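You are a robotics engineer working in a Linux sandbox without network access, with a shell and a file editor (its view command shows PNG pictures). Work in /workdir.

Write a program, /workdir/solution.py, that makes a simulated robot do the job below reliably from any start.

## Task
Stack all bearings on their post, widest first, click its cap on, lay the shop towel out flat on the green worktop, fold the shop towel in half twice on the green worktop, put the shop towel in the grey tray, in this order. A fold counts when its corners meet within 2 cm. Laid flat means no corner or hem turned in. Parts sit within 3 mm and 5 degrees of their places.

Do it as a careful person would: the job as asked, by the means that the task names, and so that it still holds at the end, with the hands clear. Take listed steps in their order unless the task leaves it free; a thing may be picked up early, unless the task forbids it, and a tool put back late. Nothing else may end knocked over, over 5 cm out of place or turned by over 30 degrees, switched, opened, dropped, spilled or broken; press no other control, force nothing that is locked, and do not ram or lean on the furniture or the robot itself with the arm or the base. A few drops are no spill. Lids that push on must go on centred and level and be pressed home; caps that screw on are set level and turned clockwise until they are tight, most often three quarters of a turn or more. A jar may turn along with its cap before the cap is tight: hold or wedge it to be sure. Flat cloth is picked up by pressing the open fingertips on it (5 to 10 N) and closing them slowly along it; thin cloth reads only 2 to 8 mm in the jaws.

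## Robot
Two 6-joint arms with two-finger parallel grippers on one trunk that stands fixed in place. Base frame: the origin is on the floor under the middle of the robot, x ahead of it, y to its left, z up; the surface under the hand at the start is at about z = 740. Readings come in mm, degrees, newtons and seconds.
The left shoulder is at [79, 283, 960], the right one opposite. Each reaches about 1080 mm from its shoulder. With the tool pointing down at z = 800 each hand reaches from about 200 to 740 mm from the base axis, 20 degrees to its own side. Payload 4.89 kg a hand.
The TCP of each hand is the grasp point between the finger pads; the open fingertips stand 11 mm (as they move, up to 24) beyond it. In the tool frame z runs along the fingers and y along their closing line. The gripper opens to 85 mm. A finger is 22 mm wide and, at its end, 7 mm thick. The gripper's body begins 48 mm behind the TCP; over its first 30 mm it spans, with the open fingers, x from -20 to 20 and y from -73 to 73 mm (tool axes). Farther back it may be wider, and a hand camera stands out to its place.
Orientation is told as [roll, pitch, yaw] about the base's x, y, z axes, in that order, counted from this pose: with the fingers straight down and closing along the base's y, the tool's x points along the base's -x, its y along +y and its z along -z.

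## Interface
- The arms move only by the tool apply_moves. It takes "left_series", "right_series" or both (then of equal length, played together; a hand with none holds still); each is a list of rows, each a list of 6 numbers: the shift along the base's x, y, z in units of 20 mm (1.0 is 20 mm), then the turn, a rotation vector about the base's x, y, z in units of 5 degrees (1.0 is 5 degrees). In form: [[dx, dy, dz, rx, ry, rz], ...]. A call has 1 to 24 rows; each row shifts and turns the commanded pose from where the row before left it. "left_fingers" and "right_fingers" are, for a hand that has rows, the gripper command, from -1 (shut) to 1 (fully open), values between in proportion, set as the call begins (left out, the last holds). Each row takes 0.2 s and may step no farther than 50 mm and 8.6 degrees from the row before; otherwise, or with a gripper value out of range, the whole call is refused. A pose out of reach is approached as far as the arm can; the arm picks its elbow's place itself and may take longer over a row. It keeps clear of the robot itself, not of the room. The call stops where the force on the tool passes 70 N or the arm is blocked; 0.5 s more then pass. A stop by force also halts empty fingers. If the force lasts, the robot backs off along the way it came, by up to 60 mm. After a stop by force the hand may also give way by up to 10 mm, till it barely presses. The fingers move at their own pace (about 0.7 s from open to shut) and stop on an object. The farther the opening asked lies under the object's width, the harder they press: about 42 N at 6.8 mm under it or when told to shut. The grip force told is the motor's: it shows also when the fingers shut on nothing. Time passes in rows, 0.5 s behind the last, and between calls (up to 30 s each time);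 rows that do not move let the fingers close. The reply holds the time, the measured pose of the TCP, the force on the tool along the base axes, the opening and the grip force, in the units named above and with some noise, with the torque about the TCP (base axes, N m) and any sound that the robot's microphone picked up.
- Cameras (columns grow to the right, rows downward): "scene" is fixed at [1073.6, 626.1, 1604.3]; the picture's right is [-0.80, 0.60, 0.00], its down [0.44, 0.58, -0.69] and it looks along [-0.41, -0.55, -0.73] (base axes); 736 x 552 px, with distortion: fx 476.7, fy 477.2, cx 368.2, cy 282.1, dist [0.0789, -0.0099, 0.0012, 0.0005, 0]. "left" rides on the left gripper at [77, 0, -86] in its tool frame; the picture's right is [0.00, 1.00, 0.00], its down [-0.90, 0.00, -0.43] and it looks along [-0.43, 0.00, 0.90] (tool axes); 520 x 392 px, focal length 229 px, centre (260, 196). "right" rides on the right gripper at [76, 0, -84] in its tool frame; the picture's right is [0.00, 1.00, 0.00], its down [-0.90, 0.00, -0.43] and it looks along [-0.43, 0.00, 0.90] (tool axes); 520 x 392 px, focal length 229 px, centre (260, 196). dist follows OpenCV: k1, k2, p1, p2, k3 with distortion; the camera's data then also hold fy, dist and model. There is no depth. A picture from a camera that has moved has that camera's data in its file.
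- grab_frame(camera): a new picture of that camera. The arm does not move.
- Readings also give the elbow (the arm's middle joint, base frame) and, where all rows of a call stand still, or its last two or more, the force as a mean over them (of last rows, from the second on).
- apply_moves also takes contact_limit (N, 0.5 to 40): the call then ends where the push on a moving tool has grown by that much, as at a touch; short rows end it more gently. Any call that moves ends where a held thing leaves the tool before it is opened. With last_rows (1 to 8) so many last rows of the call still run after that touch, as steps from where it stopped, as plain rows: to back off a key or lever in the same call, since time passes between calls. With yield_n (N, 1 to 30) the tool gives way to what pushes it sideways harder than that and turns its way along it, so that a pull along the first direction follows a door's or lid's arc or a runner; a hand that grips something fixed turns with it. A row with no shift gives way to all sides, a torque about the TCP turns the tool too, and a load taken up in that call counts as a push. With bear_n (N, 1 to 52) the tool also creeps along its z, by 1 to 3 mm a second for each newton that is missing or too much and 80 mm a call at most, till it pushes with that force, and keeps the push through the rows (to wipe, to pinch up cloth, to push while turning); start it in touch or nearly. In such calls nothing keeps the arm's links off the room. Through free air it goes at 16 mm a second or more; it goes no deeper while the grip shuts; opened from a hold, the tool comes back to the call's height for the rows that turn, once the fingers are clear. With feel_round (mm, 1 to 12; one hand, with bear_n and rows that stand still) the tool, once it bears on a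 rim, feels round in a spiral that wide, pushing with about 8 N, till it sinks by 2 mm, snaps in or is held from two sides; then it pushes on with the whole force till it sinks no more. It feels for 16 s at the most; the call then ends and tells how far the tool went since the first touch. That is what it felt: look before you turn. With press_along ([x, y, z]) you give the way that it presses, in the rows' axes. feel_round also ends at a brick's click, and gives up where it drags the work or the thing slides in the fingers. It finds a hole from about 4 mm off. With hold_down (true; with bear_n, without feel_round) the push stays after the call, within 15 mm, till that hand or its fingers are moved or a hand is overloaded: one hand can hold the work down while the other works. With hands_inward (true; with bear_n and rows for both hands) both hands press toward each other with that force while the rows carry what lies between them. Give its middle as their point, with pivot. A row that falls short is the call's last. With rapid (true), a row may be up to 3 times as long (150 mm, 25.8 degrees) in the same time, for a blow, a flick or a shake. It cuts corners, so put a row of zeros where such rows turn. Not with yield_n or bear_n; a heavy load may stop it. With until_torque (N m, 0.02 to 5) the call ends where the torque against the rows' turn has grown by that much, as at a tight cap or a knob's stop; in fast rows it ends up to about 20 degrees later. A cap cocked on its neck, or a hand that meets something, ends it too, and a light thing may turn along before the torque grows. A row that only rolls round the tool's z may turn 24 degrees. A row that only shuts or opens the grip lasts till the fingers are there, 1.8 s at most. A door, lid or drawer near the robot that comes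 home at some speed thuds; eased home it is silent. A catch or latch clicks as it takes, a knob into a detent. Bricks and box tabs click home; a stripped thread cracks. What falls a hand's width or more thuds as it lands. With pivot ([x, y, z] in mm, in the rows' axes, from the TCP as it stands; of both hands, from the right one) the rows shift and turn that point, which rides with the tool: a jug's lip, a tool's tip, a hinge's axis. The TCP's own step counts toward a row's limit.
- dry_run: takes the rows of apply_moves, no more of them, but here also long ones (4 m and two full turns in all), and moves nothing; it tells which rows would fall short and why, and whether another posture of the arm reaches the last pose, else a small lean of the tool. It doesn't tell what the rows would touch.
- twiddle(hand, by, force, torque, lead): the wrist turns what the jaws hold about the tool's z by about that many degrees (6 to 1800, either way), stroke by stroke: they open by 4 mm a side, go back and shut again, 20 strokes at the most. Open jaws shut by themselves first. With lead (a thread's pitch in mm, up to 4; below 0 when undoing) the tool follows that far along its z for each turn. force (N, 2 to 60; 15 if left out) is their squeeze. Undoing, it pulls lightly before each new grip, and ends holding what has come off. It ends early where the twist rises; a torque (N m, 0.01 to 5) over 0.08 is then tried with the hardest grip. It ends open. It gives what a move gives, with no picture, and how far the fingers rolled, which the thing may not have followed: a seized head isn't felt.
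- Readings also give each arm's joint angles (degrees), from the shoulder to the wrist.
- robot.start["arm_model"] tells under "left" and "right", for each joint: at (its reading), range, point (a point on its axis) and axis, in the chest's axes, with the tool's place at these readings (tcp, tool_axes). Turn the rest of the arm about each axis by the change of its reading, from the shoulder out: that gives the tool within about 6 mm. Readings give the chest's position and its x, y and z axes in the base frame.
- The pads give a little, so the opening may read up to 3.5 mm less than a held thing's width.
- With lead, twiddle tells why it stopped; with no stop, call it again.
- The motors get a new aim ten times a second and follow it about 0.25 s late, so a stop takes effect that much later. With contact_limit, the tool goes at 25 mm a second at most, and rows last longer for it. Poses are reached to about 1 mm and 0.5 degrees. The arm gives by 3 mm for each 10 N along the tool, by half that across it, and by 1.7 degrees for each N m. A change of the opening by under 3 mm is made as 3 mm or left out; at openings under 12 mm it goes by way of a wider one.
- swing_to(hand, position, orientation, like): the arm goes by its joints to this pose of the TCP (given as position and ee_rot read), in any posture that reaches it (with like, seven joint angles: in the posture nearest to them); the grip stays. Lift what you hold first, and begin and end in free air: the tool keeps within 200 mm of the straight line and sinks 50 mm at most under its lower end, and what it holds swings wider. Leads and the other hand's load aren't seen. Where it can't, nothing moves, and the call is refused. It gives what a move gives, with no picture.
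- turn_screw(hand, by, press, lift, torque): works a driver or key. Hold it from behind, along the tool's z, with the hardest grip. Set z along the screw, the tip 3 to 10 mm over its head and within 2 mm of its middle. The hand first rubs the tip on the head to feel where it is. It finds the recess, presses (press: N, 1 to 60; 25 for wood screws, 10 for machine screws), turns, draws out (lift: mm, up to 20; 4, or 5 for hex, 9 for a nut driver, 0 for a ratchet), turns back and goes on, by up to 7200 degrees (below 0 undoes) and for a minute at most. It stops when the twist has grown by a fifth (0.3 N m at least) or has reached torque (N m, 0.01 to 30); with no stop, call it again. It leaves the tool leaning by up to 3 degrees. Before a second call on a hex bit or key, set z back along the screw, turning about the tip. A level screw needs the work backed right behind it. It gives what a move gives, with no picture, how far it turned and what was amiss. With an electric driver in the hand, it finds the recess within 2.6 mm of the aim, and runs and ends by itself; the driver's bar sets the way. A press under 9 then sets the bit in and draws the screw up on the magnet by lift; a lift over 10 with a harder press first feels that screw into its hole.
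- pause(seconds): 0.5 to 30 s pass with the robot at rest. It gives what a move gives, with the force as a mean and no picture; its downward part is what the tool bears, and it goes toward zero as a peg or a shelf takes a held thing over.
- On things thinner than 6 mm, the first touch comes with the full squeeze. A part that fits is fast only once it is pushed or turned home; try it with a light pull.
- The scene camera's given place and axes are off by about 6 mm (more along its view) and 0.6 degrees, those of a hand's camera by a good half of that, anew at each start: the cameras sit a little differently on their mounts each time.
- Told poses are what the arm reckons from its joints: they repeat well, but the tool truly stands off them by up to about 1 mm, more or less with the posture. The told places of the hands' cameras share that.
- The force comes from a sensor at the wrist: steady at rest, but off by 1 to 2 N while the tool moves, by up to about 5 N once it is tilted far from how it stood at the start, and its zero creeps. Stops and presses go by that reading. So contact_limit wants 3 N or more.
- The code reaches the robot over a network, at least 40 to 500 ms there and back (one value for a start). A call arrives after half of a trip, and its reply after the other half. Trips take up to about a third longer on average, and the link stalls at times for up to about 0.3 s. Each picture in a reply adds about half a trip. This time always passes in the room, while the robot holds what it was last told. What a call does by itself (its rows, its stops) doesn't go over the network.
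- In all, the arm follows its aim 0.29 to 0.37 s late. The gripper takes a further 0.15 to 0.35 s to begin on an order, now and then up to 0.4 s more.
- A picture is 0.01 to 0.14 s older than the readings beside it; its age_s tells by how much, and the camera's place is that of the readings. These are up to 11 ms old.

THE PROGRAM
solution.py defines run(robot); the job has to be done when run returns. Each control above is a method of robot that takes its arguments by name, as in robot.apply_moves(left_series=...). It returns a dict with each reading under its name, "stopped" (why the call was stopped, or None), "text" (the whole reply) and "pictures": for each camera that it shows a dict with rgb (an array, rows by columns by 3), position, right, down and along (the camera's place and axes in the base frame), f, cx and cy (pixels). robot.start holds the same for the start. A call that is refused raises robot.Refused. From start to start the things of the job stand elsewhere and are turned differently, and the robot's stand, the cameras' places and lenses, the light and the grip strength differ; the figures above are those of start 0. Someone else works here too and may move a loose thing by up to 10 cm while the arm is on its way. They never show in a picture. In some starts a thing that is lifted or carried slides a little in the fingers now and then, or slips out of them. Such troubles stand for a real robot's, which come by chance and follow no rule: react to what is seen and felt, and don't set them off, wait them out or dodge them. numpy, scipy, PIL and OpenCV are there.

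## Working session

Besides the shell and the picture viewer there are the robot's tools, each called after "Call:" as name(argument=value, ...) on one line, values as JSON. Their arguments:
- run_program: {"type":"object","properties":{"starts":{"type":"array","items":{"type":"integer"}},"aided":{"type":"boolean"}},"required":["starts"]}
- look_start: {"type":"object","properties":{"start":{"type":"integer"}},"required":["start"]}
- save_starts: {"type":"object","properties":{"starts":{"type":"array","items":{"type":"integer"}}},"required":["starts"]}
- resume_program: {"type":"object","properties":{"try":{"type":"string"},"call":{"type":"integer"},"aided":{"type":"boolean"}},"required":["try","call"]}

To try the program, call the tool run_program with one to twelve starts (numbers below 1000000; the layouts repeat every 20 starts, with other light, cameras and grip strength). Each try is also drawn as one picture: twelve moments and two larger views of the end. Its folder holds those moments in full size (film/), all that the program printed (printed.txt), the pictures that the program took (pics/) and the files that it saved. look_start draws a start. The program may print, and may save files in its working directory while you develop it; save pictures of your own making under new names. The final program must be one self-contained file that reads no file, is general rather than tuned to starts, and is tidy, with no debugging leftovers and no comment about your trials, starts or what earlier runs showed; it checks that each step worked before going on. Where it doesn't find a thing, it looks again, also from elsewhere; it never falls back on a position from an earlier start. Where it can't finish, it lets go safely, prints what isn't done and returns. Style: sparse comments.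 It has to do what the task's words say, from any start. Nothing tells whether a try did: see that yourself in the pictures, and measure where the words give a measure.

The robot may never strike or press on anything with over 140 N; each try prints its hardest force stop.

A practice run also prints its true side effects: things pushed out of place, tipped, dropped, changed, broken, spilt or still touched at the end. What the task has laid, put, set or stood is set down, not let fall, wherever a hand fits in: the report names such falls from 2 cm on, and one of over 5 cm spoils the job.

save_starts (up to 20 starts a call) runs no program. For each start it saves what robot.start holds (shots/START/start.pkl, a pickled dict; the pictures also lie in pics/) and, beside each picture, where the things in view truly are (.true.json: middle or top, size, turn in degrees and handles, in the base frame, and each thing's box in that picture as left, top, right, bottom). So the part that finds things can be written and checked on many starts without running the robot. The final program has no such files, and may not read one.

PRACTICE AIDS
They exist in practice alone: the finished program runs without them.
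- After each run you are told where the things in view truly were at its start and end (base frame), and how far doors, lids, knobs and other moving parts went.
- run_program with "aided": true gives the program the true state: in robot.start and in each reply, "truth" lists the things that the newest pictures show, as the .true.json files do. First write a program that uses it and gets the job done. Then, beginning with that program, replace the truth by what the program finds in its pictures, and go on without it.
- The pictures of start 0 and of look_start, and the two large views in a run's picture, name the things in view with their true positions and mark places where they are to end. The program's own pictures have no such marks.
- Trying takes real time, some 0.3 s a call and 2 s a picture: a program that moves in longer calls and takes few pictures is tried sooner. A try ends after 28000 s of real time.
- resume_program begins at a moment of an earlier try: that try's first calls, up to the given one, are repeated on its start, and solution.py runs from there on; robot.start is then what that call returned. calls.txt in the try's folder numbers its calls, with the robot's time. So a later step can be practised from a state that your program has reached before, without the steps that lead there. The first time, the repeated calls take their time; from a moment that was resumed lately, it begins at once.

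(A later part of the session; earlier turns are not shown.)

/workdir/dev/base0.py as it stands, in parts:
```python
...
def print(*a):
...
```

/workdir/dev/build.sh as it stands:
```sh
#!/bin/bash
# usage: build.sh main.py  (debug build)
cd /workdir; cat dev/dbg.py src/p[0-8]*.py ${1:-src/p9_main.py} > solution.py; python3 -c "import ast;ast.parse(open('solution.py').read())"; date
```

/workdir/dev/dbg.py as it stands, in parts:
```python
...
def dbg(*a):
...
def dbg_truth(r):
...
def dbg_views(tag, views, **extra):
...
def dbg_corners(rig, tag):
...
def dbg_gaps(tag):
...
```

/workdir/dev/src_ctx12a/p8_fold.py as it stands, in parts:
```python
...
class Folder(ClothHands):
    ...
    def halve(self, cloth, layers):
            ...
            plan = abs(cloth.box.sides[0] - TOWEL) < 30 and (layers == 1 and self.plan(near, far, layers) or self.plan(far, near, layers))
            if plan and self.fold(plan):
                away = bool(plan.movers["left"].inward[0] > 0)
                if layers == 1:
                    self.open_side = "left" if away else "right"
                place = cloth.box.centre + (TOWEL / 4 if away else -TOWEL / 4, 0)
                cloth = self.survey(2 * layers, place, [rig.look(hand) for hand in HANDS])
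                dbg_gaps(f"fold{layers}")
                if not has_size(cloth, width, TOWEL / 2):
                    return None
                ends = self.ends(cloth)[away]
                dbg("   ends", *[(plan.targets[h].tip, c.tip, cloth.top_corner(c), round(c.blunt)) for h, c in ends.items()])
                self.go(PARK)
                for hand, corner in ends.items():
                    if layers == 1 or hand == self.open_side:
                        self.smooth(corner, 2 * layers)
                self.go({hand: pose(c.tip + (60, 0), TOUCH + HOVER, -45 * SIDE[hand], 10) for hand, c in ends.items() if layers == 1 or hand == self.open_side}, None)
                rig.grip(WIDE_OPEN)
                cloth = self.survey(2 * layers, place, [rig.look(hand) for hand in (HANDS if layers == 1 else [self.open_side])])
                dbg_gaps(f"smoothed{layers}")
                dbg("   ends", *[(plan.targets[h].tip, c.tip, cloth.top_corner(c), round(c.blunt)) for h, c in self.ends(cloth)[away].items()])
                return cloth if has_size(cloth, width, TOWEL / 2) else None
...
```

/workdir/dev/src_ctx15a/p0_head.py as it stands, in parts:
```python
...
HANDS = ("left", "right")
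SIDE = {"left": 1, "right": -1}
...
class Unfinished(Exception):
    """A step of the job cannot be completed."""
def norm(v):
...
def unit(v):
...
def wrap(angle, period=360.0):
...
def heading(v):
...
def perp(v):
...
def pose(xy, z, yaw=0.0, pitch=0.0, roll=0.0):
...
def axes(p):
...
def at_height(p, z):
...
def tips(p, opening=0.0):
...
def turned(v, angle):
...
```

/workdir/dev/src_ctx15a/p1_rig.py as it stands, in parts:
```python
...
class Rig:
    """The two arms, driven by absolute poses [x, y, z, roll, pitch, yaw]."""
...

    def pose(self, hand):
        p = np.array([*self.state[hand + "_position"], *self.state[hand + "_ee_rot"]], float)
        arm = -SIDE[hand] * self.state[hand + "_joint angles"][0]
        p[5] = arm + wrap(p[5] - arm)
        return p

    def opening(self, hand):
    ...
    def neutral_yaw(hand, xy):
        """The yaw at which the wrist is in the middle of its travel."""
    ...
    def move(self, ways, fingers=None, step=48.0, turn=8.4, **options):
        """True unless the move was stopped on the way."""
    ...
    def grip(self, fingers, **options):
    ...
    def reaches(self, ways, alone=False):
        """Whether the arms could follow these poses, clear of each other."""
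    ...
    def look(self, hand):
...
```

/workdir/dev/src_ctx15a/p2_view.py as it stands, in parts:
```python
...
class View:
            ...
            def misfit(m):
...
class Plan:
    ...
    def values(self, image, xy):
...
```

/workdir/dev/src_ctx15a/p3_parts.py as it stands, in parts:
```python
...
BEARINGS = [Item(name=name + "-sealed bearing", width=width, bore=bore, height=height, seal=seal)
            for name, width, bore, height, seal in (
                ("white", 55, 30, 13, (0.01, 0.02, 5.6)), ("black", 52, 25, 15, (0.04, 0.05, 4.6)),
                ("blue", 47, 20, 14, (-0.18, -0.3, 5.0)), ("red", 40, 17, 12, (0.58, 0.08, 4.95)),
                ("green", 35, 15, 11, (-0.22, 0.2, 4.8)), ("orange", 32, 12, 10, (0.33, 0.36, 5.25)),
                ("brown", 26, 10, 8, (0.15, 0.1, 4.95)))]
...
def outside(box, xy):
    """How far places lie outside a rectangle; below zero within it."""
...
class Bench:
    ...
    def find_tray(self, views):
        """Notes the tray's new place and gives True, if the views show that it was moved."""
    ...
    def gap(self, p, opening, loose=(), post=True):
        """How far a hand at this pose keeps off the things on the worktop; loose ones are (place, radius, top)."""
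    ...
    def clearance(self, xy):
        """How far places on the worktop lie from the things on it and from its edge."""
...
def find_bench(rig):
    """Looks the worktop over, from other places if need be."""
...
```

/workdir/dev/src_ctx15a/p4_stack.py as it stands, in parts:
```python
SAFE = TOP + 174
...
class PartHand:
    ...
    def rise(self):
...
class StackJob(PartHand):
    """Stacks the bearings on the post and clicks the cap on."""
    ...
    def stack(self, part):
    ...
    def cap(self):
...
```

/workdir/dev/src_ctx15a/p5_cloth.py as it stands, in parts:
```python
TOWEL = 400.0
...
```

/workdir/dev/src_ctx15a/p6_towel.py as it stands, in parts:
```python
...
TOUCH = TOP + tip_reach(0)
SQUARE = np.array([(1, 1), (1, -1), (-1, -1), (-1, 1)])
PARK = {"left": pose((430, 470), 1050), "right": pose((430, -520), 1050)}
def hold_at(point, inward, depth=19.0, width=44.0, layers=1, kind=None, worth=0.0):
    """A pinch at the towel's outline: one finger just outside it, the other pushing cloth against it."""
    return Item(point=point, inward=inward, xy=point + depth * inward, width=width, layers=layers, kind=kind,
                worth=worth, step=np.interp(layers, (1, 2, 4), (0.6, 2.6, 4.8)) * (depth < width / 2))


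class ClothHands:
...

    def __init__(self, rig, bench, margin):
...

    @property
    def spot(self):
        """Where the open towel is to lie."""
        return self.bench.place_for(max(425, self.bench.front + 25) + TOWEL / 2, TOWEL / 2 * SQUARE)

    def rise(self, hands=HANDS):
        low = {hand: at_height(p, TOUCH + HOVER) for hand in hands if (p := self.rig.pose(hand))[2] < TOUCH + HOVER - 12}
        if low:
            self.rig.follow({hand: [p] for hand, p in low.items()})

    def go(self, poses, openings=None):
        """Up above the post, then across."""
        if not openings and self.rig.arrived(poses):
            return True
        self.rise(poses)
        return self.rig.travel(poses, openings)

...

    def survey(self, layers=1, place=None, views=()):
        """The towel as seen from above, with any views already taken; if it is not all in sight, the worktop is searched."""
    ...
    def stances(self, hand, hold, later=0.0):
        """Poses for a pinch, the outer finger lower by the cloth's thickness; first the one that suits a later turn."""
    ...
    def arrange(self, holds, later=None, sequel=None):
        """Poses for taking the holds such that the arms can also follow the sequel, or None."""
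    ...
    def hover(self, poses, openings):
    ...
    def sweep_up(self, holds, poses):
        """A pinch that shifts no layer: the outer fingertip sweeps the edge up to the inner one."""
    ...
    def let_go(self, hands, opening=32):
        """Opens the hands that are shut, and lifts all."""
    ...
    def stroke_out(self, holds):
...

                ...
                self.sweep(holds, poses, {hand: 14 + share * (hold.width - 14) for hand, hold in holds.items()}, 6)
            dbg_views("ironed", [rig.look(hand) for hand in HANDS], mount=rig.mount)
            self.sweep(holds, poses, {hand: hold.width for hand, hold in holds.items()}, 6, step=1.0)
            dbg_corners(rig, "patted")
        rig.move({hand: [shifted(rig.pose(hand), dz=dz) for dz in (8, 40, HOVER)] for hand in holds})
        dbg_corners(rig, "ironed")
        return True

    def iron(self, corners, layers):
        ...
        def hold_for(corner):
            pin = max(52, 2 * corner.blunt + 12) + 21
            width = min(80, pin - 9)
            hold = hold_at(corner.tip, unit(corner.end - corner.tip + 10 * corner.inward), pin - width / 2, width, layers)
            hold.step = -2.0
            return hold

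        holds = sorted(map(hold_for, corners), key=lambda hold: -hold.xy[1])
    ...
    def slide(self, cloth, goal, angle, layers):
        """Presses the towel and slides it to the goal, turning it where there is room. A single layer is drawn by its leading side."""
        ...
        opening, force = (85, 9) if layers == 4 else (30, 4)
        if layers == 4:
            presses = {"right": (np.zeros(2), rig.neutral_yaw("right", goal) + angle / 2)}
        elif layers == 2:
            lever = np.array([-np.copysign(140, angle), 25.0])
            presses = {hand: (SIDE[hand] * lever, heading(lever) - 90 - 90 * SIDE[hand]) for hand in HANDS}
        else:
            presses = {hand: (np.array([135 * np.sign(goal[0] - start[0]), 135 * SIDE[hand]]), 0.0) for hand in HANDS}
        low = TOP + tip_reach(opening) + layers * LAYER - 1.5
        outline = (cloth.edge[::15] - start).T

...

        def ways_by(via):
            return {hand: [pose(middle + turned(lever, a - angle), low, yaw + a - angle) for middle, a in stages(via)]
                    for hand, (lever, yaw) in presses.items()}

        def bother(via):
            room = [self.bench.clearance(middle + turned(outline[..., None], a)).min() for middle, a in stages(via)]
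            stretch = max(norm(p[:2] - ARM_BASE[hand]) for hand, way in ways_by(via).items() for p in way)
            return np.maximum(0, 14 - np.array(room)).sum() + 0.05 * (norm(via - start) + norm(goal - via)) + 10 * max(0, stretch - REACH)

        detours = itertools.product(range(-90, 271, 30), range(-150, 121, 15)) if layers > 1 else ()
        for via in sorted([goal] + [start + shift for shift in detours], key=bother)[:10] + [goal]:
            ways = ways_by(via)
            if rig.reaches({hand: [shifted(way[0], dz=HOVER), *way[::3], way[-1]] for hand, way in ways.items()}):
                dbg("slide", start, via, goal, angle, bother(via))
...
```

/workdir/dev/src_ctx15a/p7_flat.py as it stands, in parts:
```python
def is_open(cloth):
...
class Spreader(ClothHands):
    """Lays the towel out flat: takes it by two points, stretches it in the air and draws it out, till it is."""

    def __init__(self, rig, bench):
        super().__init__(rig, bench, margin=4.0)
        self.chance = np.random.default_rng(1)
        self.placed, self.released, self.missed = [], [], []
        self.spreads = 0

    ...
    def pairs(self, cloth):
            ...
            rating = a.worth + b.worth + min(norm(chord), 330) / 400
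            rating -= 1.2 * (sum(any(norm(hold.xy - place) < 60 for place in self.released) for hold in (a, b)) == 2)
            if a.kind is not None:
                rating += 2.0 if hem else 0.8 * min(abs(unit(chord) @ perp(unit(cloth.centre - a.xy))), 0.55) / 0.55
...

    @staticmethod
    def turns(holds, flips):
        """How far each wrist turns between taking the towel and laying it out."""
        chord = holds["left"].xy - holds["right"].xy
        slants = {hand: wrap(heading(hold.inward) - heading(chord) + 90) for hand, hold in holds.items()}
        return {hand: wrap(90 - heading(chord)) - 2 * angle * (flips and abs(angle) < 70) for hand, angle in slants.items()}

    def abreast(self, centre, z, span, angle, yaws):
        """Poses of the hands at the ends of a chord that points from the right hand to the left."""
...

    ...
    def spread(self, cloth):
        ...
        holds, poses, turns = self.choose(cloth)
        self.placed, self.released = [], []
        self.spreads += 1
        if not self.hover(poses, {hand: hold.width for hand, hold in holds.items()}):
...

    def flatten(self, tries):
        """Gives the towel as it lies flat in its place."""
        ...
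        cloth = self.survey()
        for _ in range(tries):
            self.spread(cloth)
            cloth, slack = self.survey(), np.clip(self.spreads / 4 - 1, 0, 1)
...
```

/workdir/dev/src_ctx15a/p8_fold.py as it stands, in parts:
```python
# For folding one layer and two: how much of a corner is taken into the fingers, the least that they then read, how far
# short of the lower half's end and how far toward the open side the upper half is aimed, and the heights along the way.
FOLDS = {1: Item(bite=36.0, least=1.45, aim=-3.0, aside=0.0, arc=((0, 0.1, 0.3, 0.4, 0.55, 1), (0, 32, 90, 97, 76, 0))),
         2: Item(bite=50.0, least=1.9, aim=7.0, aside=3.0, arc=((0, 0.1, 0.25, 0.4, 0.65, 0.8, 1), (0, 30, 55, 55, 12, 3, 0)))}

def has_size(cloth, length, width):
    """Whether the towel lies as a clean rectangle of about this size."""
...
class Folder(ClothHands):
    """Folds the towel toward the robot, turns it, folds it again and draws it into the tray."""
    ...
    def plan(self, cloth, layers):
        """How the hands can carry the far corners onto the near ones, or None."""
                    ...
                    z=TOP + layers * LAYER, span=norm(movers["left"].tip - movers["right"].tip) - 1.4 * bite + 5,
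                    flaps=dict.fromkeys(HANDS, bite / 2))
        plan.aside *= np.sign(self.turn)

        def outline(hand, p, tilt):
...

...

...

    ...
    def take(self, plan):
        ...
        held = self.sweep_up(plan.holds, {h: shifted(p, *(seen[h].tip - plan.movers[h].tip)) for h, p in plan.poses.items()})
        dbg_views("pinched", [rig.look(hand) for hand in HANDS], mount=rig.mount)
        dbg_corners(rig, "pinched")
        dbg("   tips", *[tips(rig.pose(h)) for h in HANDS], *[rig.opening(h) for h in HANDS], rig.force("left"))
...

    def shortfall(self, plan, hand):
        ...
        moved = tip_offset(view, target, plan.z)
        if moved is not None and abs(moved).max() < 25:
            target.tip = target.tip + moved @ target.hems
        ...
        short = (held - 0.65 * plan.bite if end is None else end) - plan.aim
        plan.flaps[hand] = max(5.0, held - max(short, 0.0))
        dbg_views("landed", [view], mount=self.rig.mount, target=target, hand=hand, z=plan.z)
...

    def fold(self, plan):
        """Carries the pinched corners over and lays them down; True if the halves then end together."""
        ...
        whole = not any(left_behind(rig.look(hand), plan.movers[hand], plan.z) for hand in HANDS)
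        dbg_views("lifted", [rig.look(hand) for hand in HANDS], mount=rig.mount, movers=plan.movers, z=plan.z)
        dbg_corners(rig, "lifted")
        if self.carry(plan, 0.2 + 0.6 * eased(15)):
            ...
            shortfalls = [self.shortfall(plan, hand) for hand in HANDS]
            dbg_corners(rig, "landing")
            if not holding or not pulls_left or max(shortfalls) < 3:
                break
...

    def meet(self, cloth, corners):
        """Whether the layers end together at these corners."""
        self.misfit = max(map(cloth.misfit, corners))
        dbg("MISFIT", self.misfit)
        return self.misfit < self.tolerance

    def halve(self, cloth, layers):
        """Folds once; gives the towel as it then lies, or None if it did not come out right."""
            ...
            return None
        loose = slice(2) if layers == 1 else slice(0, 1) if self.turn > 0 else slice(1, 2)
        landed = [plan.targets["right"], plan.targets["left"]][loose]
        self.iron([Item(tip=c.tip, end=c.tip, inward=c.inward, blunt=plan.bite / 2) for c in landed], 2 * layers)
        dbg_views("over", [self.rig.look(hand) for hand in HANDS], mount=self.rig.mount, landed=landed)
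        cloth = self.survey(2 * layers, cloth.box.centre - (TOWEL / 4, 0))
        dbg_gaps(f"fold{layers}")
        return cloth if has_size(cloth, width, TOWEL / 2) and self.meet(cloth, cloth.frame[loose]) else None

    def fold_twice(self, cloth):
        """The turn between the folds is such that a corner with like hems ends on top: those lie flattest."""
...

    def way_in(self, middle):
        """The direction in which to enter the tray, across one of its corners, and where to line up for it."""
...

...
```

```bash
cd /workdir; cp -r src dev/src_ctx16a; python - <<'EOF'
import re
def sub(f, a, b):
    s = open(f).read()
    assert s.count(a) == 1, (f, a, s.count(a))
    open(f, 'w').write(s.replace(a, b))
f = 'src/p6_towel.py'
sub(f, "(0.6, 2.6, 4.8)", "(1.25, 2.6, 4.8)")
sub(f, """            pin = max(52, 2 * corner.blunt + 12) + 21
            width = min(80, pin - 9)
            hold = hold_at(corner.tip, unit(corner.end - corner.tip + 10 * corner.inward), pin - width / 2, width, layers)
            hold.step = -2.0
            return hold
""", """            pin, inward = max(52, 2 * corner.blunt + 12) + 21, unit(corner.end - corner.tip + 10 * corner.inward)
            for width in min(80, pin - 9) - np.arange(0, 25, 5):
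                hold = hold_at(corner.tip, inward, pin - width / 2, width, layers)
                hold.step = -2.0
                if any(self.stances(hand, hold) for hand in HANDS):
                    break
            return hold
""")
sub(f, """            dbg_views("ironed", [rig.look(hand) for hand in HANDS], mount=rig.mount)
""", "")
sub(f, """        dbg_corners(rig, "ironed")
""", "")
sub(f, """        if layers == 4:
            presses = {"right": (np.zeros(2), rig.neutral_yaw("right", goal) + angle / 2)}
        elif layers == 2:
            lever = np.array([-np.copysign(140, angle), 25.0])
            presses = {hand: (SIDE[hand] * lever, heading(lever) - 90 - 90 * SIDE[hand]) for hand in HANDS}
        else:
            presses = {hand: (np.array([135 * np.sign(goal[0] - start[0]), 135 * SIDE[hand]]), 0.0) for hand in HANDS}
""", """        if layers == 4:
            choices = [{"right": (np.zeros(2), rig.neutral_yaw("right", goal) + angle / 2)}]
        elif layers == 2:
            levers = [np.array([-np.copysign(length, angle), 25.0]) for length in (140, 110)]
            choices = [{hand: (SIDE[hand] * lever, heading(lever) - 90 - 90 * SIDE[hand]) for hand in HANDS} for lever in levers]
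        else:
            ahead = 135 * np.sign(goal[0] - start[0])
            choices = [{hand: (np.array([ahead, aside * SIDE[hand]]), 0.0) for hand in HANDS} for aside in (135, 110, 85)]
""")
sub(f, """        def ways_by(via):
            return""", """        def ways_by(via, presses):
            return""")
sub(f, "ways_by(via).items() for p in way)", "ways_by(via, choices[0]).items() for p in way)")
sub(f, """        for via in sorted([goal] + [start + shift for shift in detours], key=bother)[:10] + [goal]:
            ways = ways_by(via)
            if rig.reaches(""", """        vias = sorted([goal] + [start + shift for shift in detours], key=bother)[:10] + [goal]
        for presses, via in itertools.product(choices, vias):
            ways = ways_by(via, presses)
            clear = all(self.bench.gap(p, opening) > 8 for way in ways.values() for p in way)
            if clear and rig.reaches(""")
f = 'src/p7_flat.py'
sub(f, "self.placed, self.released, self.missed = [], [], []", "self.placed, self.taken, self.released, self.missed = [], [], [], []")
sub(f, """            rating -= 1.2 * (sum(any(norm(hold.xy - place) < 60 for place in self.released) for hold in (a, b)) == 2)
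""", """            for places, malus in (self.released, 1.2), (self.taken, 0.9 * is_open(cloth)):
                rating -= malus * all(any(norm(hold.xy - place) < 60 for place in places) for hold in (a, b))
""")
sub(f, """        self.placed, self.released = [], []
""", """        self.placed, self.taken, self.released = [], [hold.xy for hold in holds.values()], []
""")
f = 'src/p8_fold.py'
sub(f, """# For folding one layer and two: how much of a corner is taken into the fingers, the least that they then read, how far
# short of the lower half's end and how far toward the open side the upper half is aimed, and the heights along the way.
FOLDS = {1: Item(bite=36.0, least=1.45, aim=-3.0, aside=0.0, arc=((0, 0.1, 0.3, 0.4, 0.55, 1), (0, 32, 90, 97, 76, 0))),
         2: Item(bite=50.0, least=1.9, aim=7.0, aside=3.0, arc=""", """# For folding one layer and two: how much of a corner is taken into the fingers, the least that they then read,
# how far short of the lower half's end the upper half is aimed, and the heights along the way.
FOLDS = {1: Item(bite=36.0, least=1.45, aim=-2.0, arc=((0, 0.1, 0.3, 0.4, 0.55, 1), (0, 32, 90, 97, 76, 0))),
         2: Item(bite=50.0, least=1.9, aim=1.0, arc=""")
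sub(f, """                    flaps=dict.fromkeys(HANDS, bite / 2))
        plan.aside *= np.sign(self.turn)
""", """                    flaps=dict.fromkeys(HANDS, bite / 2))
""")
sub(f, """    @staticmethod
    def way(plan, hand, start, tilt, shares):
        \"\"\"Poses on the way of a fold: up and over, then low and flat, so that the upper half comes down taut.\"\"\"
        yaw, target = start[5] + plan.turns[hand], plan.targets[hand]
        inset = (norm(plan.targets["left"].tip - plan.targets["right"].tip) - plan.span) / 2
        a, b = tips(start), np.r_[target.tip + (plan.flaps[hand], inset) @ target.hems, plan.z + 20]
        b[1] -= plan.aside
""", """    @property
    def open_side(self):
        \"\"\"The hand on whose side the hems lie in the second fold.\"\"\"
        return "right" if self.turn > 0 else "left"

    def inset(self, plan, hand):
        \"\"\"How far inside the lower half's side a hand lands; the first fold allows for what the second one takes up.\"\"\"
        spare = norm(plan.targets["left"].tip - plan.targets["right"].tip) - plan.span
        inset = spare / 2 + 4 if plan.layers == 1 else 0.56 * plan.bite
        return inset if hand == self.open_side else spare - inset

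    def way(self, plan, hand, start, tilt, shares):
        \"\"\"Poses on the way of a fold: up and over, then low and flat, so that the upper half comes down taut.\"\"\"
        yaw, target = start[5] + plan.turns[hand], plan.targets[hand]
        a, b = tips(start), np.r_[target.tip + (plan.flaps[hand], self.inset(plan, hand)) @ target.hems, plan.z + 20]
""")
sub(f, "abs(moved).max() < 25:", "abs(moved).max() < 12:")
sub(f, "max(5.0, held - max(short, 0.0))", "max(0.42 * plan.bite, held - max(short, 0.0))")
sub(f, """        dbg_views("pinched", [rig.look(hand) for hand in HANDS], mount=rig.mount)
""", "")
sub(f, """        dbg_views("lifted", [rig.look(hand) for hand in HANDS], mount=rig.mount, movers=plan.movers, z=plan.z)
""", "")
sub(f, """        dbg_views("over", [self.rig.look(hand) for hand in HANDS], mount=self.rig.mount, landed=landed)
""", "")
sub(f, """            dbg_corners(rig, "landing")
""", "")
sub(f, """        loose = slice(2) if layers == 1 else slice(0, 1) if self.turn > 0 else slice(1, 2)
        landed = [plan.targets["right"], plan.targets["left"]][loose]
""", """        loose = HANDS if layers == 1 else [self.open_side]
        landed = [plan.targets[hand] for hand in loose]
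""")
sub(f, """        return cloth if has_size(cloth, width, TOWEL / 2) and self.meet(cloth, cloth.frame[loose]) else None
""", """        if not has_size(cloth, width, TOWEL / 2):
            return None
        self.misfit = max(cloth.misfit(cloth.frame[hand == "left"]) for hand in loose)
        dbg("MISFIT", self.misfit)
        return cloth if self.misfit < self.tolerance() else None
""")
sub(f, """    def meet(self, cloth, corners):
        \"\"\"Whether the layers end together at these corners.\"\"\"
        self.misfit = max(map(cloth.misfit, corners))
        dbg("MISFIT", self.misfit)
        return self.misfit < self.tolerance

""", "")
sub(f, """    def __init__(self, rig, bench):
        super().__init__(rig, bench, margin=0.5)
        self.turn, self.tolerance, self.misfit = 90, np.inf, 0.0
""", """    def __init__(self, rig, bench, tolerance):
        super().__init__(rig, bench, margin=0.5)
        self.turn, self.tolerance, self.misfit = 90, tolerance, 0.0
""")
s = open(f).read()
s = s[:s.index("    def way_in(self")] + '''    def ways_in(self, middle):
        """Directions in which to enter the tray across one of its corners, and where to line up; the best first."""
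        tray, rated = self.bench.tray, []
        for diagonal, swerve in itertools.product(SQUARE @ tray.axes / np.sqrt(2), (0, 6, -6, 12, -12)):
            way = turned(diagonal, swerve)
            start = tray.centre - 355 * way
            room = self.bench.clearance(start + 145 * np.array([perp(way), -way, -perp(way)])).min()
            rated.append((3 * min(room - 10, 0) - 0.5 * norm(start - middle) - 5 * abs(swerve), way, start))
        return [entry[1:] for entry in sorted(rated, key=lambda entry: -entry[0])]

    def drawing(self, start, way):
        """The hand's way from a pinch at the towel's corner: over the rim, across the tray, and down."""
        marks = [(self.bench.tray.centre + along * way, lift) for along, lift in ((-197, 60), (-132, 66), (33, 60), (103, 22))]
        return [start] + [pose(xy, TOUCH + lift, start[5]) for xy, lift in marks if (xy - start[:2]) @ way > 5]

    def draw_in(self, corner, way):
        """Draws the folded towel into the tray by the corner where its folds meet; False if that is out of reach."""
        rig = self.rig
        holds = {"right": hold_at(corner.end, corner.inward, 18, 48, 4)}
        poses = self.arrange(holds, sequel=lambda p: {"right": self.drawing(p["right"], way)})
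        dbg("draw", holds["right"].point, way, poses and poses["right"])
        if poses and self.hover(poses, {"right": 48}) and self.sweep_up(holds, poses):
            dbg_corners(rig, "pinched")
            rig.move({"right": self.drawing(rig.pose("right"), way)[1:]}, step=10)
            dbg_corners(rig, "drawn")
        self.let_go(["right"], 30)
        return bool(poses)

    def stow(self, cloth):
        """Puts the folded towel in the tray; True if it then lies there, still folded."""
        rig, bench = self.rig, self.bench
        self.go({"left": PARK["left"], "right": pose(bench.tray.centre + (40, 0), 1060, pitch=15)}, {"right": 85})
        bench.find_tray([rig.look("right")])
        closed, barred = unit((1, np.sign(self.turn)) @ cloth.box.axes), 0
        middle = cloth.box.centre
        for _ in range(8):
            way, line_up = self.ways_in(middle)[barred]
            corner = min(cloth.frame, key=lambda c: c.inward @ closed)
            closed, angle = -corner.inward, wrap(heading(way) - heading(-corner.inward))
            on_worktop = outside(bench.tray, cloth.edge).min() > -10
            if on_worktop and (abs(angle) > 10 or norm(cloth.box.centre - line_up) > 25):
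                if self.slide(cloth, line_up, angle, 4):
                    closed, cloth = way, self.survey(4, line_up)
                else:
                    barred += 1
                dbg_gaps("lined")
            elif on_worktop or (bench.tray.centre - cloth.box.centre) @ way > 45:
                barred += not self.draw_in(corner, way)
                cloth = self.survey(4, bench.tray.centre)
                dbg_gaps("tray")
                dbg("   in tray", outside(bench.tray, cloth.edge).max(), bench.tray.centre, cloth.box.centre, bench.tray.yaw, heading(cloth.box.axes[0]))
            if not has_size(cloth, TOWEL / 2, TOWEL / 2):
                return False
            if outside(bench.tray, cloth.edge).max() < 8:
                return True
        return False
'''
open(f, 'w').write(s)
EOF
sed -n 1,5p dev/smoke2.py; cat dev/m55.py; grep -n "Folder(" -r dev/*.py | head
```

```text
# synthetic cloth states, to catch Python errors in the fold and transfer code
import pickle,sys,glob,numpy as np,inspect,cv2
sys.path.insert(0,'/workdir/dev')
from fake import Fake
R='/workdir/runs/029_start%s/'%sys.argv[1]
def run(robot):
    import traceback
    dbg(time.time()); dbg_truth(robot.start)
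    rig = Rig(robot)
    try:
        bench = find_bench(rig)
        spreader, folder = Spreader(rig, bench), Folder(rig, bench)
        cloth = spreader.flatten(7); dbg('FLAT', rig.state['clock'], time.time())
        r = folder.fold_twice(cloth); dbg('QUARTER', bool(r), rig.state['clock'])
        r = r and folder.stow(r); dbg('STOWED', r)
    except Exception as e:
        dbg('UNFINISHED', traceback.format_exc())
    dbg('END', rig.state['clock'], time.time())
dev/m30.py:8:    spreader, folder = Spreader(rig, bench), Folder(rig, bench)
dev/m40.py:46:    job = Folder(rig, bench)
dev/m41.py:47:    job = Folder(rig, bench)
dev/m43.py:6:    job = Folder(rig, bench)
dev/m44.py:46:    job = Folder(rig, bench)
dev/m50.py:14:        spreader, folder = Spreader(rig, bench), Folder(rig, bench)
dev/m51.py:7:        spreader, folder = Spreader(rig, bench), Folder(rig, bench)
dev/m52.py:17:            spreader, folder = Spreader(rig, bench), Folder(rig, bench)
dev/m53.py:7:        spreader, folder = Spreader(rig, bench), Folder(rig, bench)
dev/m54.py:7:        spreader, folder = Spreader(rig, bench), Folder(rig, bench)
```

```bash
cd /workdir; python - <<'EOF'
def sub(f, a, b):
    s = open(f).read()
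    assert s.count(a) == 1, (f, a, s.count(a))
    open(f, 'w').write(s.replace(a, b))
f = 'src/p8_fold.py'
sub(f, """    def __init__(self, rig, bench, tolerance):
        super().__init__(rig, bench, margin=0.5)
        self.turn, self.tolerance, self.misfit = 90, tolerance, 0.0
""", """    def __init__(self, rig, bench, deadline):
        super().__init__(rig, bench, margin=0.5)
        self.turn, self.deadline, self.misfits = 90, deadline, {}

    @property
    def tolerance(self):
        \"\"\"How far apart the layers may seem to end; more once there is no time to begin anew.\"\"\"
        return np.interp(self.deadline - self.rig.clock, (300, 400, 900), (45, 20, 16))
""")
sub(f, """        self.misfit = max(cloth.misfit(cloth.frame[hand == "left"]) for hand in loose)
        dbg("MISFIT", self.misfit)
        return cloth if self.misfit < self.tolerance() else None
""", """        self.misfits[layers] = max(cloth.misfit(cloth.frame[hand == "left"]) for hand in loose)
        dbg("MISFIT", self.misfits[layers])
        return cloth if self.misfits[layers] < self.tolerance else None
""")
f = 'src/p1_rig.py'
sub(f, """    def pose(self, hand):
""", """    @property
    def clock(self):
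        return self.state["clock"]

    def pose(self, hand):
""")
f = 'src/p7_flat.py'
sub(f, """    def flatten(self, tries):""", """    def flatten(self, deadline):""")
sub(f, """        for _ in range(tries):
""", """        while self.rig.clock < deadline:
""")
open('src/p9_main.py', 'w').write('''

TOWEL_TIME = 1500.0


def stack_and_cap(rig):
    job = StackJob(rig, find_bench(rig))
    for part in BEARINGS:
        job.stack(part)
    job.cap()
    job.rise()


def put_towel_away(rig):
    """Lays the towel out, folds it twice and stows it; begins anew where a step does not come out right."""
    bench, deadline = find_bench(rig), rig.clock + TOWEL_TIME
    spreader, folder = Spreader(rig, bench), Folder(rig, bench, deadline)
    while rig.clock < deadline:
        folded = folder.fold_twice(spreader.flatten(deadline))
        if folded and folder.stow(folded):
            if max(folder.misfits.values()) > 20:
                raise Unfinished("the towel is in the tray, but its corners do not meet within 2 cm")
            return
    raise Unfinished("the towel is not folded in the tray")


def clear_hands(rig):
    """Sets down whatever the hands still hold, and lifts them."""
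    holding = [hand for hand in HANDS if rig.state[hand + "_finger_force"] > 15 and rig.opening(hand) > 0.95]
    if holding:
        rig.move({hand: at_height(rig.pose(hand), TOUCH + 5) for hand in holding}, step=5, contact_limit=5)
        rig.grip({hand: rig.opening(hand) + 25 for hand in holding})
    rig.move({hand: at_height(p := rig.pose(hand), max(p[2], SAFE)) for hand in HANDS})


def run(robot):
    rig = Rig(robot)
    steps = [(stack_and_cap, "stacking the bearings and capping the post"), (put_towel_away, "folding and stowing the towel")]
    for k, (step, _) in enumerate(steps):
        try:
            step(rig)
        except Exception as reason:
            print(f"Not done: {'; '.join(name for _, name in steps[k:])} ({reason})")
            break
    clear_hands(rig)
''')
open('dev/m64.py', 'w').write(open('src/p9_main.py').read().split('def run(')[0] + '''
BUDGET = 560
class Budget(Exception): pass
def run(robot):
    import traceback
    dbg(time.time()); dbg_truth(robot.start)
    rig = Rig(robot)
    try:
        stack_and_cap(rig)
        dbg('RIGID', rig.clock, time.time())
    except Exception as e:
        dbg('UNFINISHED', traceback.format_exc()); clear_hands(rig)
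    t0 = rig.clock
    try:
        bench = find_bench(rig)
        spreader, folder = Spreader(rig, bench), Folder(rig, bench, 0)
        while rig.clock < t0 + 330:
            cloth = spreader.flatten(t0 + 380); dbg('FLAT', rig.clock - t0, time.time())
            r = folder.fold_twice(cloth); dbg('QUARTER', bool(r), rig.clock - t0)
            r = r and folder.stow(r); dbg('STOWED', r, rig.clock - t0)
            if r: break
    except Exception as e:
        dbg('UNFINISHED', traceback.format_exc())
    clear_hands(rig)
    dbg('END', rig.clock, time.time())
''')
EOF
sed -i 's/Folder(rig, bench)/Folder(rig, bench, 0)/; s/flatten(7)/flatten(rig.clock + 300)/' dev/m55.py; cat dev/smoke2.py; cat dev/fake.py | head -80
```

```text
# synthetic cloth states, to catch Python errors in the fold and transfer code
import pickle,sys,glob,numpy as np,inspect,cv2
sys.path.insert(0,'/workdir/dev')
from fake import Fake
R='/workdir/runs/029_start%s/'%sys.argv[1]
g={}; exec(open('/workdir/solution.py').read(),g)
L=lambda f: pickle.load(open(R+f+'.pkl','rb'))[0]['views']
OV=L('overview_00')
class F(Fake):
    def grab_frame(s,camera):
        i=int(camera=='right')
        if camera=='scene': return {'truth':s.start['truth']}
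        p=np.array(s.s[camera+'_position'])
        v=min(OV[i::2],key=lambda v:np.linalg.norm(v[1][:3]-p))
        return {'pictures':{camera:v[0]},'truth':s.start['truth']}
def synth(c,sx,sy,ang=0):
    P=g['Plan'].__new__(g['Plan']); P.low=np.array(c)-300.; P.scale=1.0
    P.rgb=np.zeros((600,600,3),np.float32)+(110,140,112); P.seen=np.ones((600,600),bool)
    P.rgb[300-sx//2:300+sx//2,300-sy//2:300+sy//2]=(180,60,55)
    if ang: P.rgb=cv2.warpAffine(P.rgb,cv2.getRotationMatrix2D((300,300),ang,1),(600,600),borderMode=cv2.BORDER_REPLICATE)
    return g['Cloth'](P)
S={'size':(400,400),'c':None}
def survey(s,layers=1,place=None,views=()):
    names=[f.function for f in inspect.stack()]
    c=s.spot if place is None else place
    size={1:(400,400),2:S.get('two',(200,400)),4:(200,200)}[layers]
    return synth(c,*size,S.get('ang',0) if 'stow' in names else 0)
g['ClothHands'].survey=survey
sl=g['ClothHands'].slide
def slide(s,*a):
    S['two']=(400,200)
    if a[3]==4: S['ang']=S.get('ang',0)+a[2]
    return sl(s,*a)
g['ClothHands'].slide=slide
g['StackJob'].stack=lambda *a: None; g['StackJob'].cap=lambda *a: None
g['corner_seen']=lambda v,c,z: g['Item'](**{**vars(c),'shift':np.zeros(2)})
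g['left_behind']=lambda *a: False; g['Cloth'].top_end=lambda s,c: np.zeros(2)
g['Cloth'].margin=lambda s: 46
g['Cloth'].first_kind=lambda s: int(sys.argv[2])
g['Bench'].find_tray=lambda *a: False
o=g['Spreader'].spread
def spread(s,c): o(s,c); s.released=[np.array([800.,30])]
g['Spreader'].spread=spread
g['run'](F(int(sys.argv[1]),[R+'survey_00.pkl']))
import pickle,sys,os,numpy as np,itertools
from scipy.spatial.transform import Rotation as Ro
os.makedirs('/tmp/fake',exist_ok=True); os.chdir('/tmp/fake'); open('log.txt','w')
class Fake:
    class Refused(Exception): pass
    def __init__(s,start,files):
        s.start=pickle.load(open(f'/workdir/shots/{start}/start.pkl','rb')); s.s={k:v for k,v in s.start.items() if k!='pictures'}
        s.sv=[pickle.load(open(f,'rb')) for f in files]; s.k=0; s.n=0; s.start['truth']=list(s.sv[0][1].values())
    def check(s,kw):
        n={len(kw[h+'_series']) for h in('left','right') if h+'_series' in kw}; assert len(n)==1 and 1<=n.pop()<=24,kw
    def dry_run(s,**kw): s.check(kw); return {'text':'ok'}
    def apply_moves(s,**kw):
        s.check(kw); s.s=dict(s.s); s.s['stopped']=None; s.s['text']=''
        for h in('left','right'):
            if h+'_fingers' in kw: assert h+'_series' in kw; s.s[h+'_opening']=max(2,(kw[h+'_fingers']+1)*42.5)
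            for r in kw.get(h+'_series',[]):
                r=np.array(r); m=3 if kw.get('rapid') else 1
                assert np.linalg.norm(r[:3])*20<=50*m and np.linalg.norm(r[3:])*5<=8.6*m,r
                s.s[h+'_position']=list(np.array(s.s[h+'_position'])+r[:3]*20)
                s.s[h+'_ee_rot']=list((Ro.from_rotvec(r[3:]*5,degrees=True)*Ro.from_euler('xyz',s.s[h+'_ee_rot'],degrees=True)).as_euler('xyz',degrees=True))
                p=s.s[h+'_position']; sg=1 if h=='left' else -1; a=np.array(p[:2])-(60,420*sg)
                s.s[h+'_joint angles']=[-sg*(np.degrees(np.arctan2(a[1],a[0]))+sg*np.degrees(np.arcsin(min(.9,127/np.linalg.norm(a)))))]+[0]*6
        s.s['clock']+=1; return s.s
    def grab_frame(s,camera):
        p=s.s['right_position']
        if camera=='right' and abs(p[2]-1090)<1: s.k=min(s.k+1,len(s.sv)); i=0
        else: i=1
        d,T=s.sv[max(s.k-1,0)]
        return {'pictures':{camera:d['views'][i][0]},'truth':list(T.values())}
if __name__=='__main__':
    g={}; exec(open('/workdir/solution.py').read(),g)
    g['run'](Fake(int(sys.argv[1]),['/workdir/'+f for f in sys.argv[2:]]))
```

```bash
cd /workdir; dev/build.sh dev/m64.py; for a in "0 0" "3 1" "12 0" "15 1"; do python dev/smoke2.py $a; grep -vE "^ +(mv|TRUE|post|seen|short|tips|behind)" /tmp/fake/log.txt | cut -c1-150 | tail -22; echo; done
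```

```text
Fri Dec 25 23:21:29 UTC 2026
GAPS fold1 [ 99. 104. 147. 178. 183. 279.] 0.25
   misfit [0. 0.] [201. 401.] 1.11
   misfit [0. 0.] [201. 401.] 1.2
MISFIT 1.5
HALF True 90
slide [ 524.  -154.5] [ 644.  -169.5] [625.  -53.5] 90.0 11.92
GAPS slid [ 99. 104. 147. 178. 183. 279.] 0.25
fold 2 [(-45, 20), (45, 20)]
   stretched 133.97 157.37 [0. 0. 0.] [0. 0. 0.]
GAPS released [ 99. 104. 147. 178. 183. 279.] 0.25
iron (array([ 424. , -154.5]), 25)
GAPS fold2 [ 99. 104. 147. 178. 183. 279.] 0.25
   misfit [0. 0.] [201. 201.] 1.2
MISFIT 1.5
QUARTER True 107.0
slide [524.  -54.5] [ 825.2 -274.3] [ 825.2 -274.3] -173.92 18.64
GAPS lined [ 99. 104. 147. 178. 183. 279.] 0.25
draw [ 737.7 -383.4] [-0.6 -0.8] [ 749.  -369.4  764.     5.     0.   -38.9]
GAPS tray [ 99. 104. 147. 178. 183. 279.] 0.25
   in tray -34.25 [ 602.2 -550.5] [ 602.6 -549.9] 6.08 6.07
STOWED True 130.0
END 134.0 1798240895.67

GAPS fold1 [104. 110. 161. 186. 188. 289.] 0.27
   misfit [0. 0.] [201. 401.] 1.11
   misfit [0. 0.] [201. 401.] 1.2
MISFIT 1.5
HALF True -90
slide [ 524.  -235.4] [ 584.  -235.4] [ 625.  -165.4] -90.0 206.25
GAPS slid [104. 110. 161. 186. 188. 289.] 0.27
fold 2 [(-45, 20), (45, 20)]
   stretched 133.97 157.37 [0. 0. 0.] [0. 0. 0.]
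GAPS released [104. 110. 161. 186. 188. 289.] 0.27
iron (array([424. , -65.4]), 25)
GAPS fold2 [104. 110. 161. 186. 188. 289.] 0.27
   misfit [0. 0.] [201. 201.] 1.11
MISFIT 1.38
QUARTER True 108.0
slide [ 524.  -166.4] [ 524.  -241.4] [ 467.6 -272. ] -30.96 64.79
GAPS lined [104. 110. 161. 186. 188. 289.] 0.27
draw [ 501.3 -408.6] [ 0.2 -1. ] [ 496.9 -391.1  764.     5.     0.    14. ]
GAPS tray [104. 110. 161. 186. 188. 289.] 0.27
   in tray -16.56 [ 553.8 -616.4] [ 553.1 -616.6] 71.04 -30.96
STOWED True 129.0
END 133.0 1798240901.69

GAPS fold1 [104. 118. 154. 164. 194. 268.] 0.24
   misfit [0. 0.] [201. 401.] 1.11
   misfit [0. 0.] [201. 401.] 1.2
MISFIT 1.5
HALF True 90
slide [524.  -80.6] [674.  -95.6] [625.  -17.6] 90.0 97.63
GAPS slid [104. 118. 154. 164. 194. 268.] 0.24
fold 2 [(-45, 20), (45, 20)]
   stretched 133.97 157.37 [0. 0. 0.] [0. 0. 0.]
GAPS released [104. 118. 154. 164. 194. 268.] 0.24
iron (array([ 424. , -118.6]), 25)
GAPS fold2 [104. 118. 154. 164. 194. 268.] 0.24
   misfit [0. 0.] [201. 201.] 1.2
MISFIT 1.5
QUARTER True 108.0
slide [524.  -18.6] [ 547.6 -121.2] [ 547.6 -121.2] -149.65 5.26
GAPS lined [104. 118. 154. 164. 194. 268.] 0.24
draw [ 511.7 -256.7] [-0.3 -1. ] [ 516.3 -239.3  764.     5.     0.   -14.6]
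GAPS tray [104. 118. 154. 164. 194. 268.] 0.24
   in tray -34.37 [ 457.8 -464.6] [ 458.  -463.9] 30.35 30.34
STOWED True 130.0
END 134.0 1798240907.76

GAPS fold1 [114. 141. 146. 173. 199. 259.] 0.26
   misfit [0. 0.] [201. 401.] 1.11
   misfit [0. 0.] [201. 401.] 1.2
MISFIT 1.5
HALF True -90
slide [ 524.  -184.4] [ 554.  -184.4] [ 625.  -116.4] -90.0 169.57
GAPS slid [114. 141. 146. 173. 199. 259.] 0.26
fold 2 [(-45, 20), (45, 20)]
   stretched 133.97 157.37 [0. 0. 0.] [0. 0. 0.]
GAPS released [114. 141. 146. 173. 199. 259.] 0.26
iron (array([424. , -16.4]), 25)
GAPS fold2 [114. 141. 146. 173. 199. 259.] 0.26
   misfit [0. 0.] [201. 201.] 1.11
MISFIT 1.38
QUARTER True 108.0
slide [ 524.  -117.4] [ 708.3 -251.1] [ 708.3 -251.1] -76.62 11.39
GAPS lined [114. 141. 146. 173. 199. 259.] 0.26
draw [ 634.4 -370.6] [-0.5 -0.9] [ 643.8 -355.3  764.     5.     0.   -31.6]
GAPS tray [114. 141. 146. 173. 199. 259.] 0.26
   in tray -34.38 [ 522.2 -553.4] [ 521.6 -553. ] 13.38 13.39
STOWED True 130.0
END 134.0 1798240913.93
```

```bash
cd /workdir; cat >> dev/m64.py <<'EOF'

def draw_in(self, corner, way):
    rig = self.rig
    variant = int(abs(rig.robot.start['left_position'][0] * 10) + 0.5) % 2
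    holds = {"right": hold_at(corner.end, corner.inward, 18, 48, 4)}
    poses = self.arrange(holds, sequel=lambda p: {"right": self.drawing(p["right"], way)})
    dbg("draw", holds["right"].point, way, poses and poses["right"], 'variant', variant)
    if poses and self.hover(poses, {"right": 48}) and self.sweep_up(holds, poses):
        dbg_corners(rig, "pinched")
        path = self.drawing(rig.pose("right"), way)
        if variant:
            rig.move({"right": path[1:]}, step=24)
        else:
            if len(path) == 5: path = path[:3] + [(path[2] + path[3]) / 2] + path[3:]
            for p in path[1:-1]:
                rig.move({"right": p}, step=10); dbg_corners(rig, "part")
            rig.move({"right": path[-1]}, step=10)
        dbg_corners(rig, "drawn")
    self.let_go(["right"], 30)
    return bool(poses)
Folder.draw_in = draw_in
EOF
dev/build.sh dev/m64.py; python dev/smoke2.py 0 0; grep -E "^(draw|STOW|UNF|END)" /tmp/fake/log.txt;  python dev/smoke2.py 3 0; grep -E "^(draw|STOW|UNF|END)" /tmp/fake/log.txt
python - <<'EOF'
import pickle
for s in (12,17,10,9,5,8,11,13,19,18,2,6):
    st=pickle.load(open(f'/workdir/shots/{s}/start.pkl','rb')); print(s,int(abs(st['left_position'][0]*10)+0.5)%2,end='; ')
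EOF
```

```text
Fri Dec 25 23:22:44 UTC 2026
draw [ 737.7 -383.4] [-0.6 -0.8] [ 749.  -369.4  764.     5.     0.   -38.9] variant 1
STOWED True 129.0
END 133.0 1798240970.99
draw [ 501.5 -407.9] [ 0.2 -1. ] [ 497.2 -390.4  764.     5.     0.    14. ] variant 1
STOWED True 129.0
END 133.0 1798240977.12
12 0; 17 0; 10 1; 9 0; 5 0; 8 1; 11 1; 13 1; 19 1; 18 0; 2 1; 6 0; 
```

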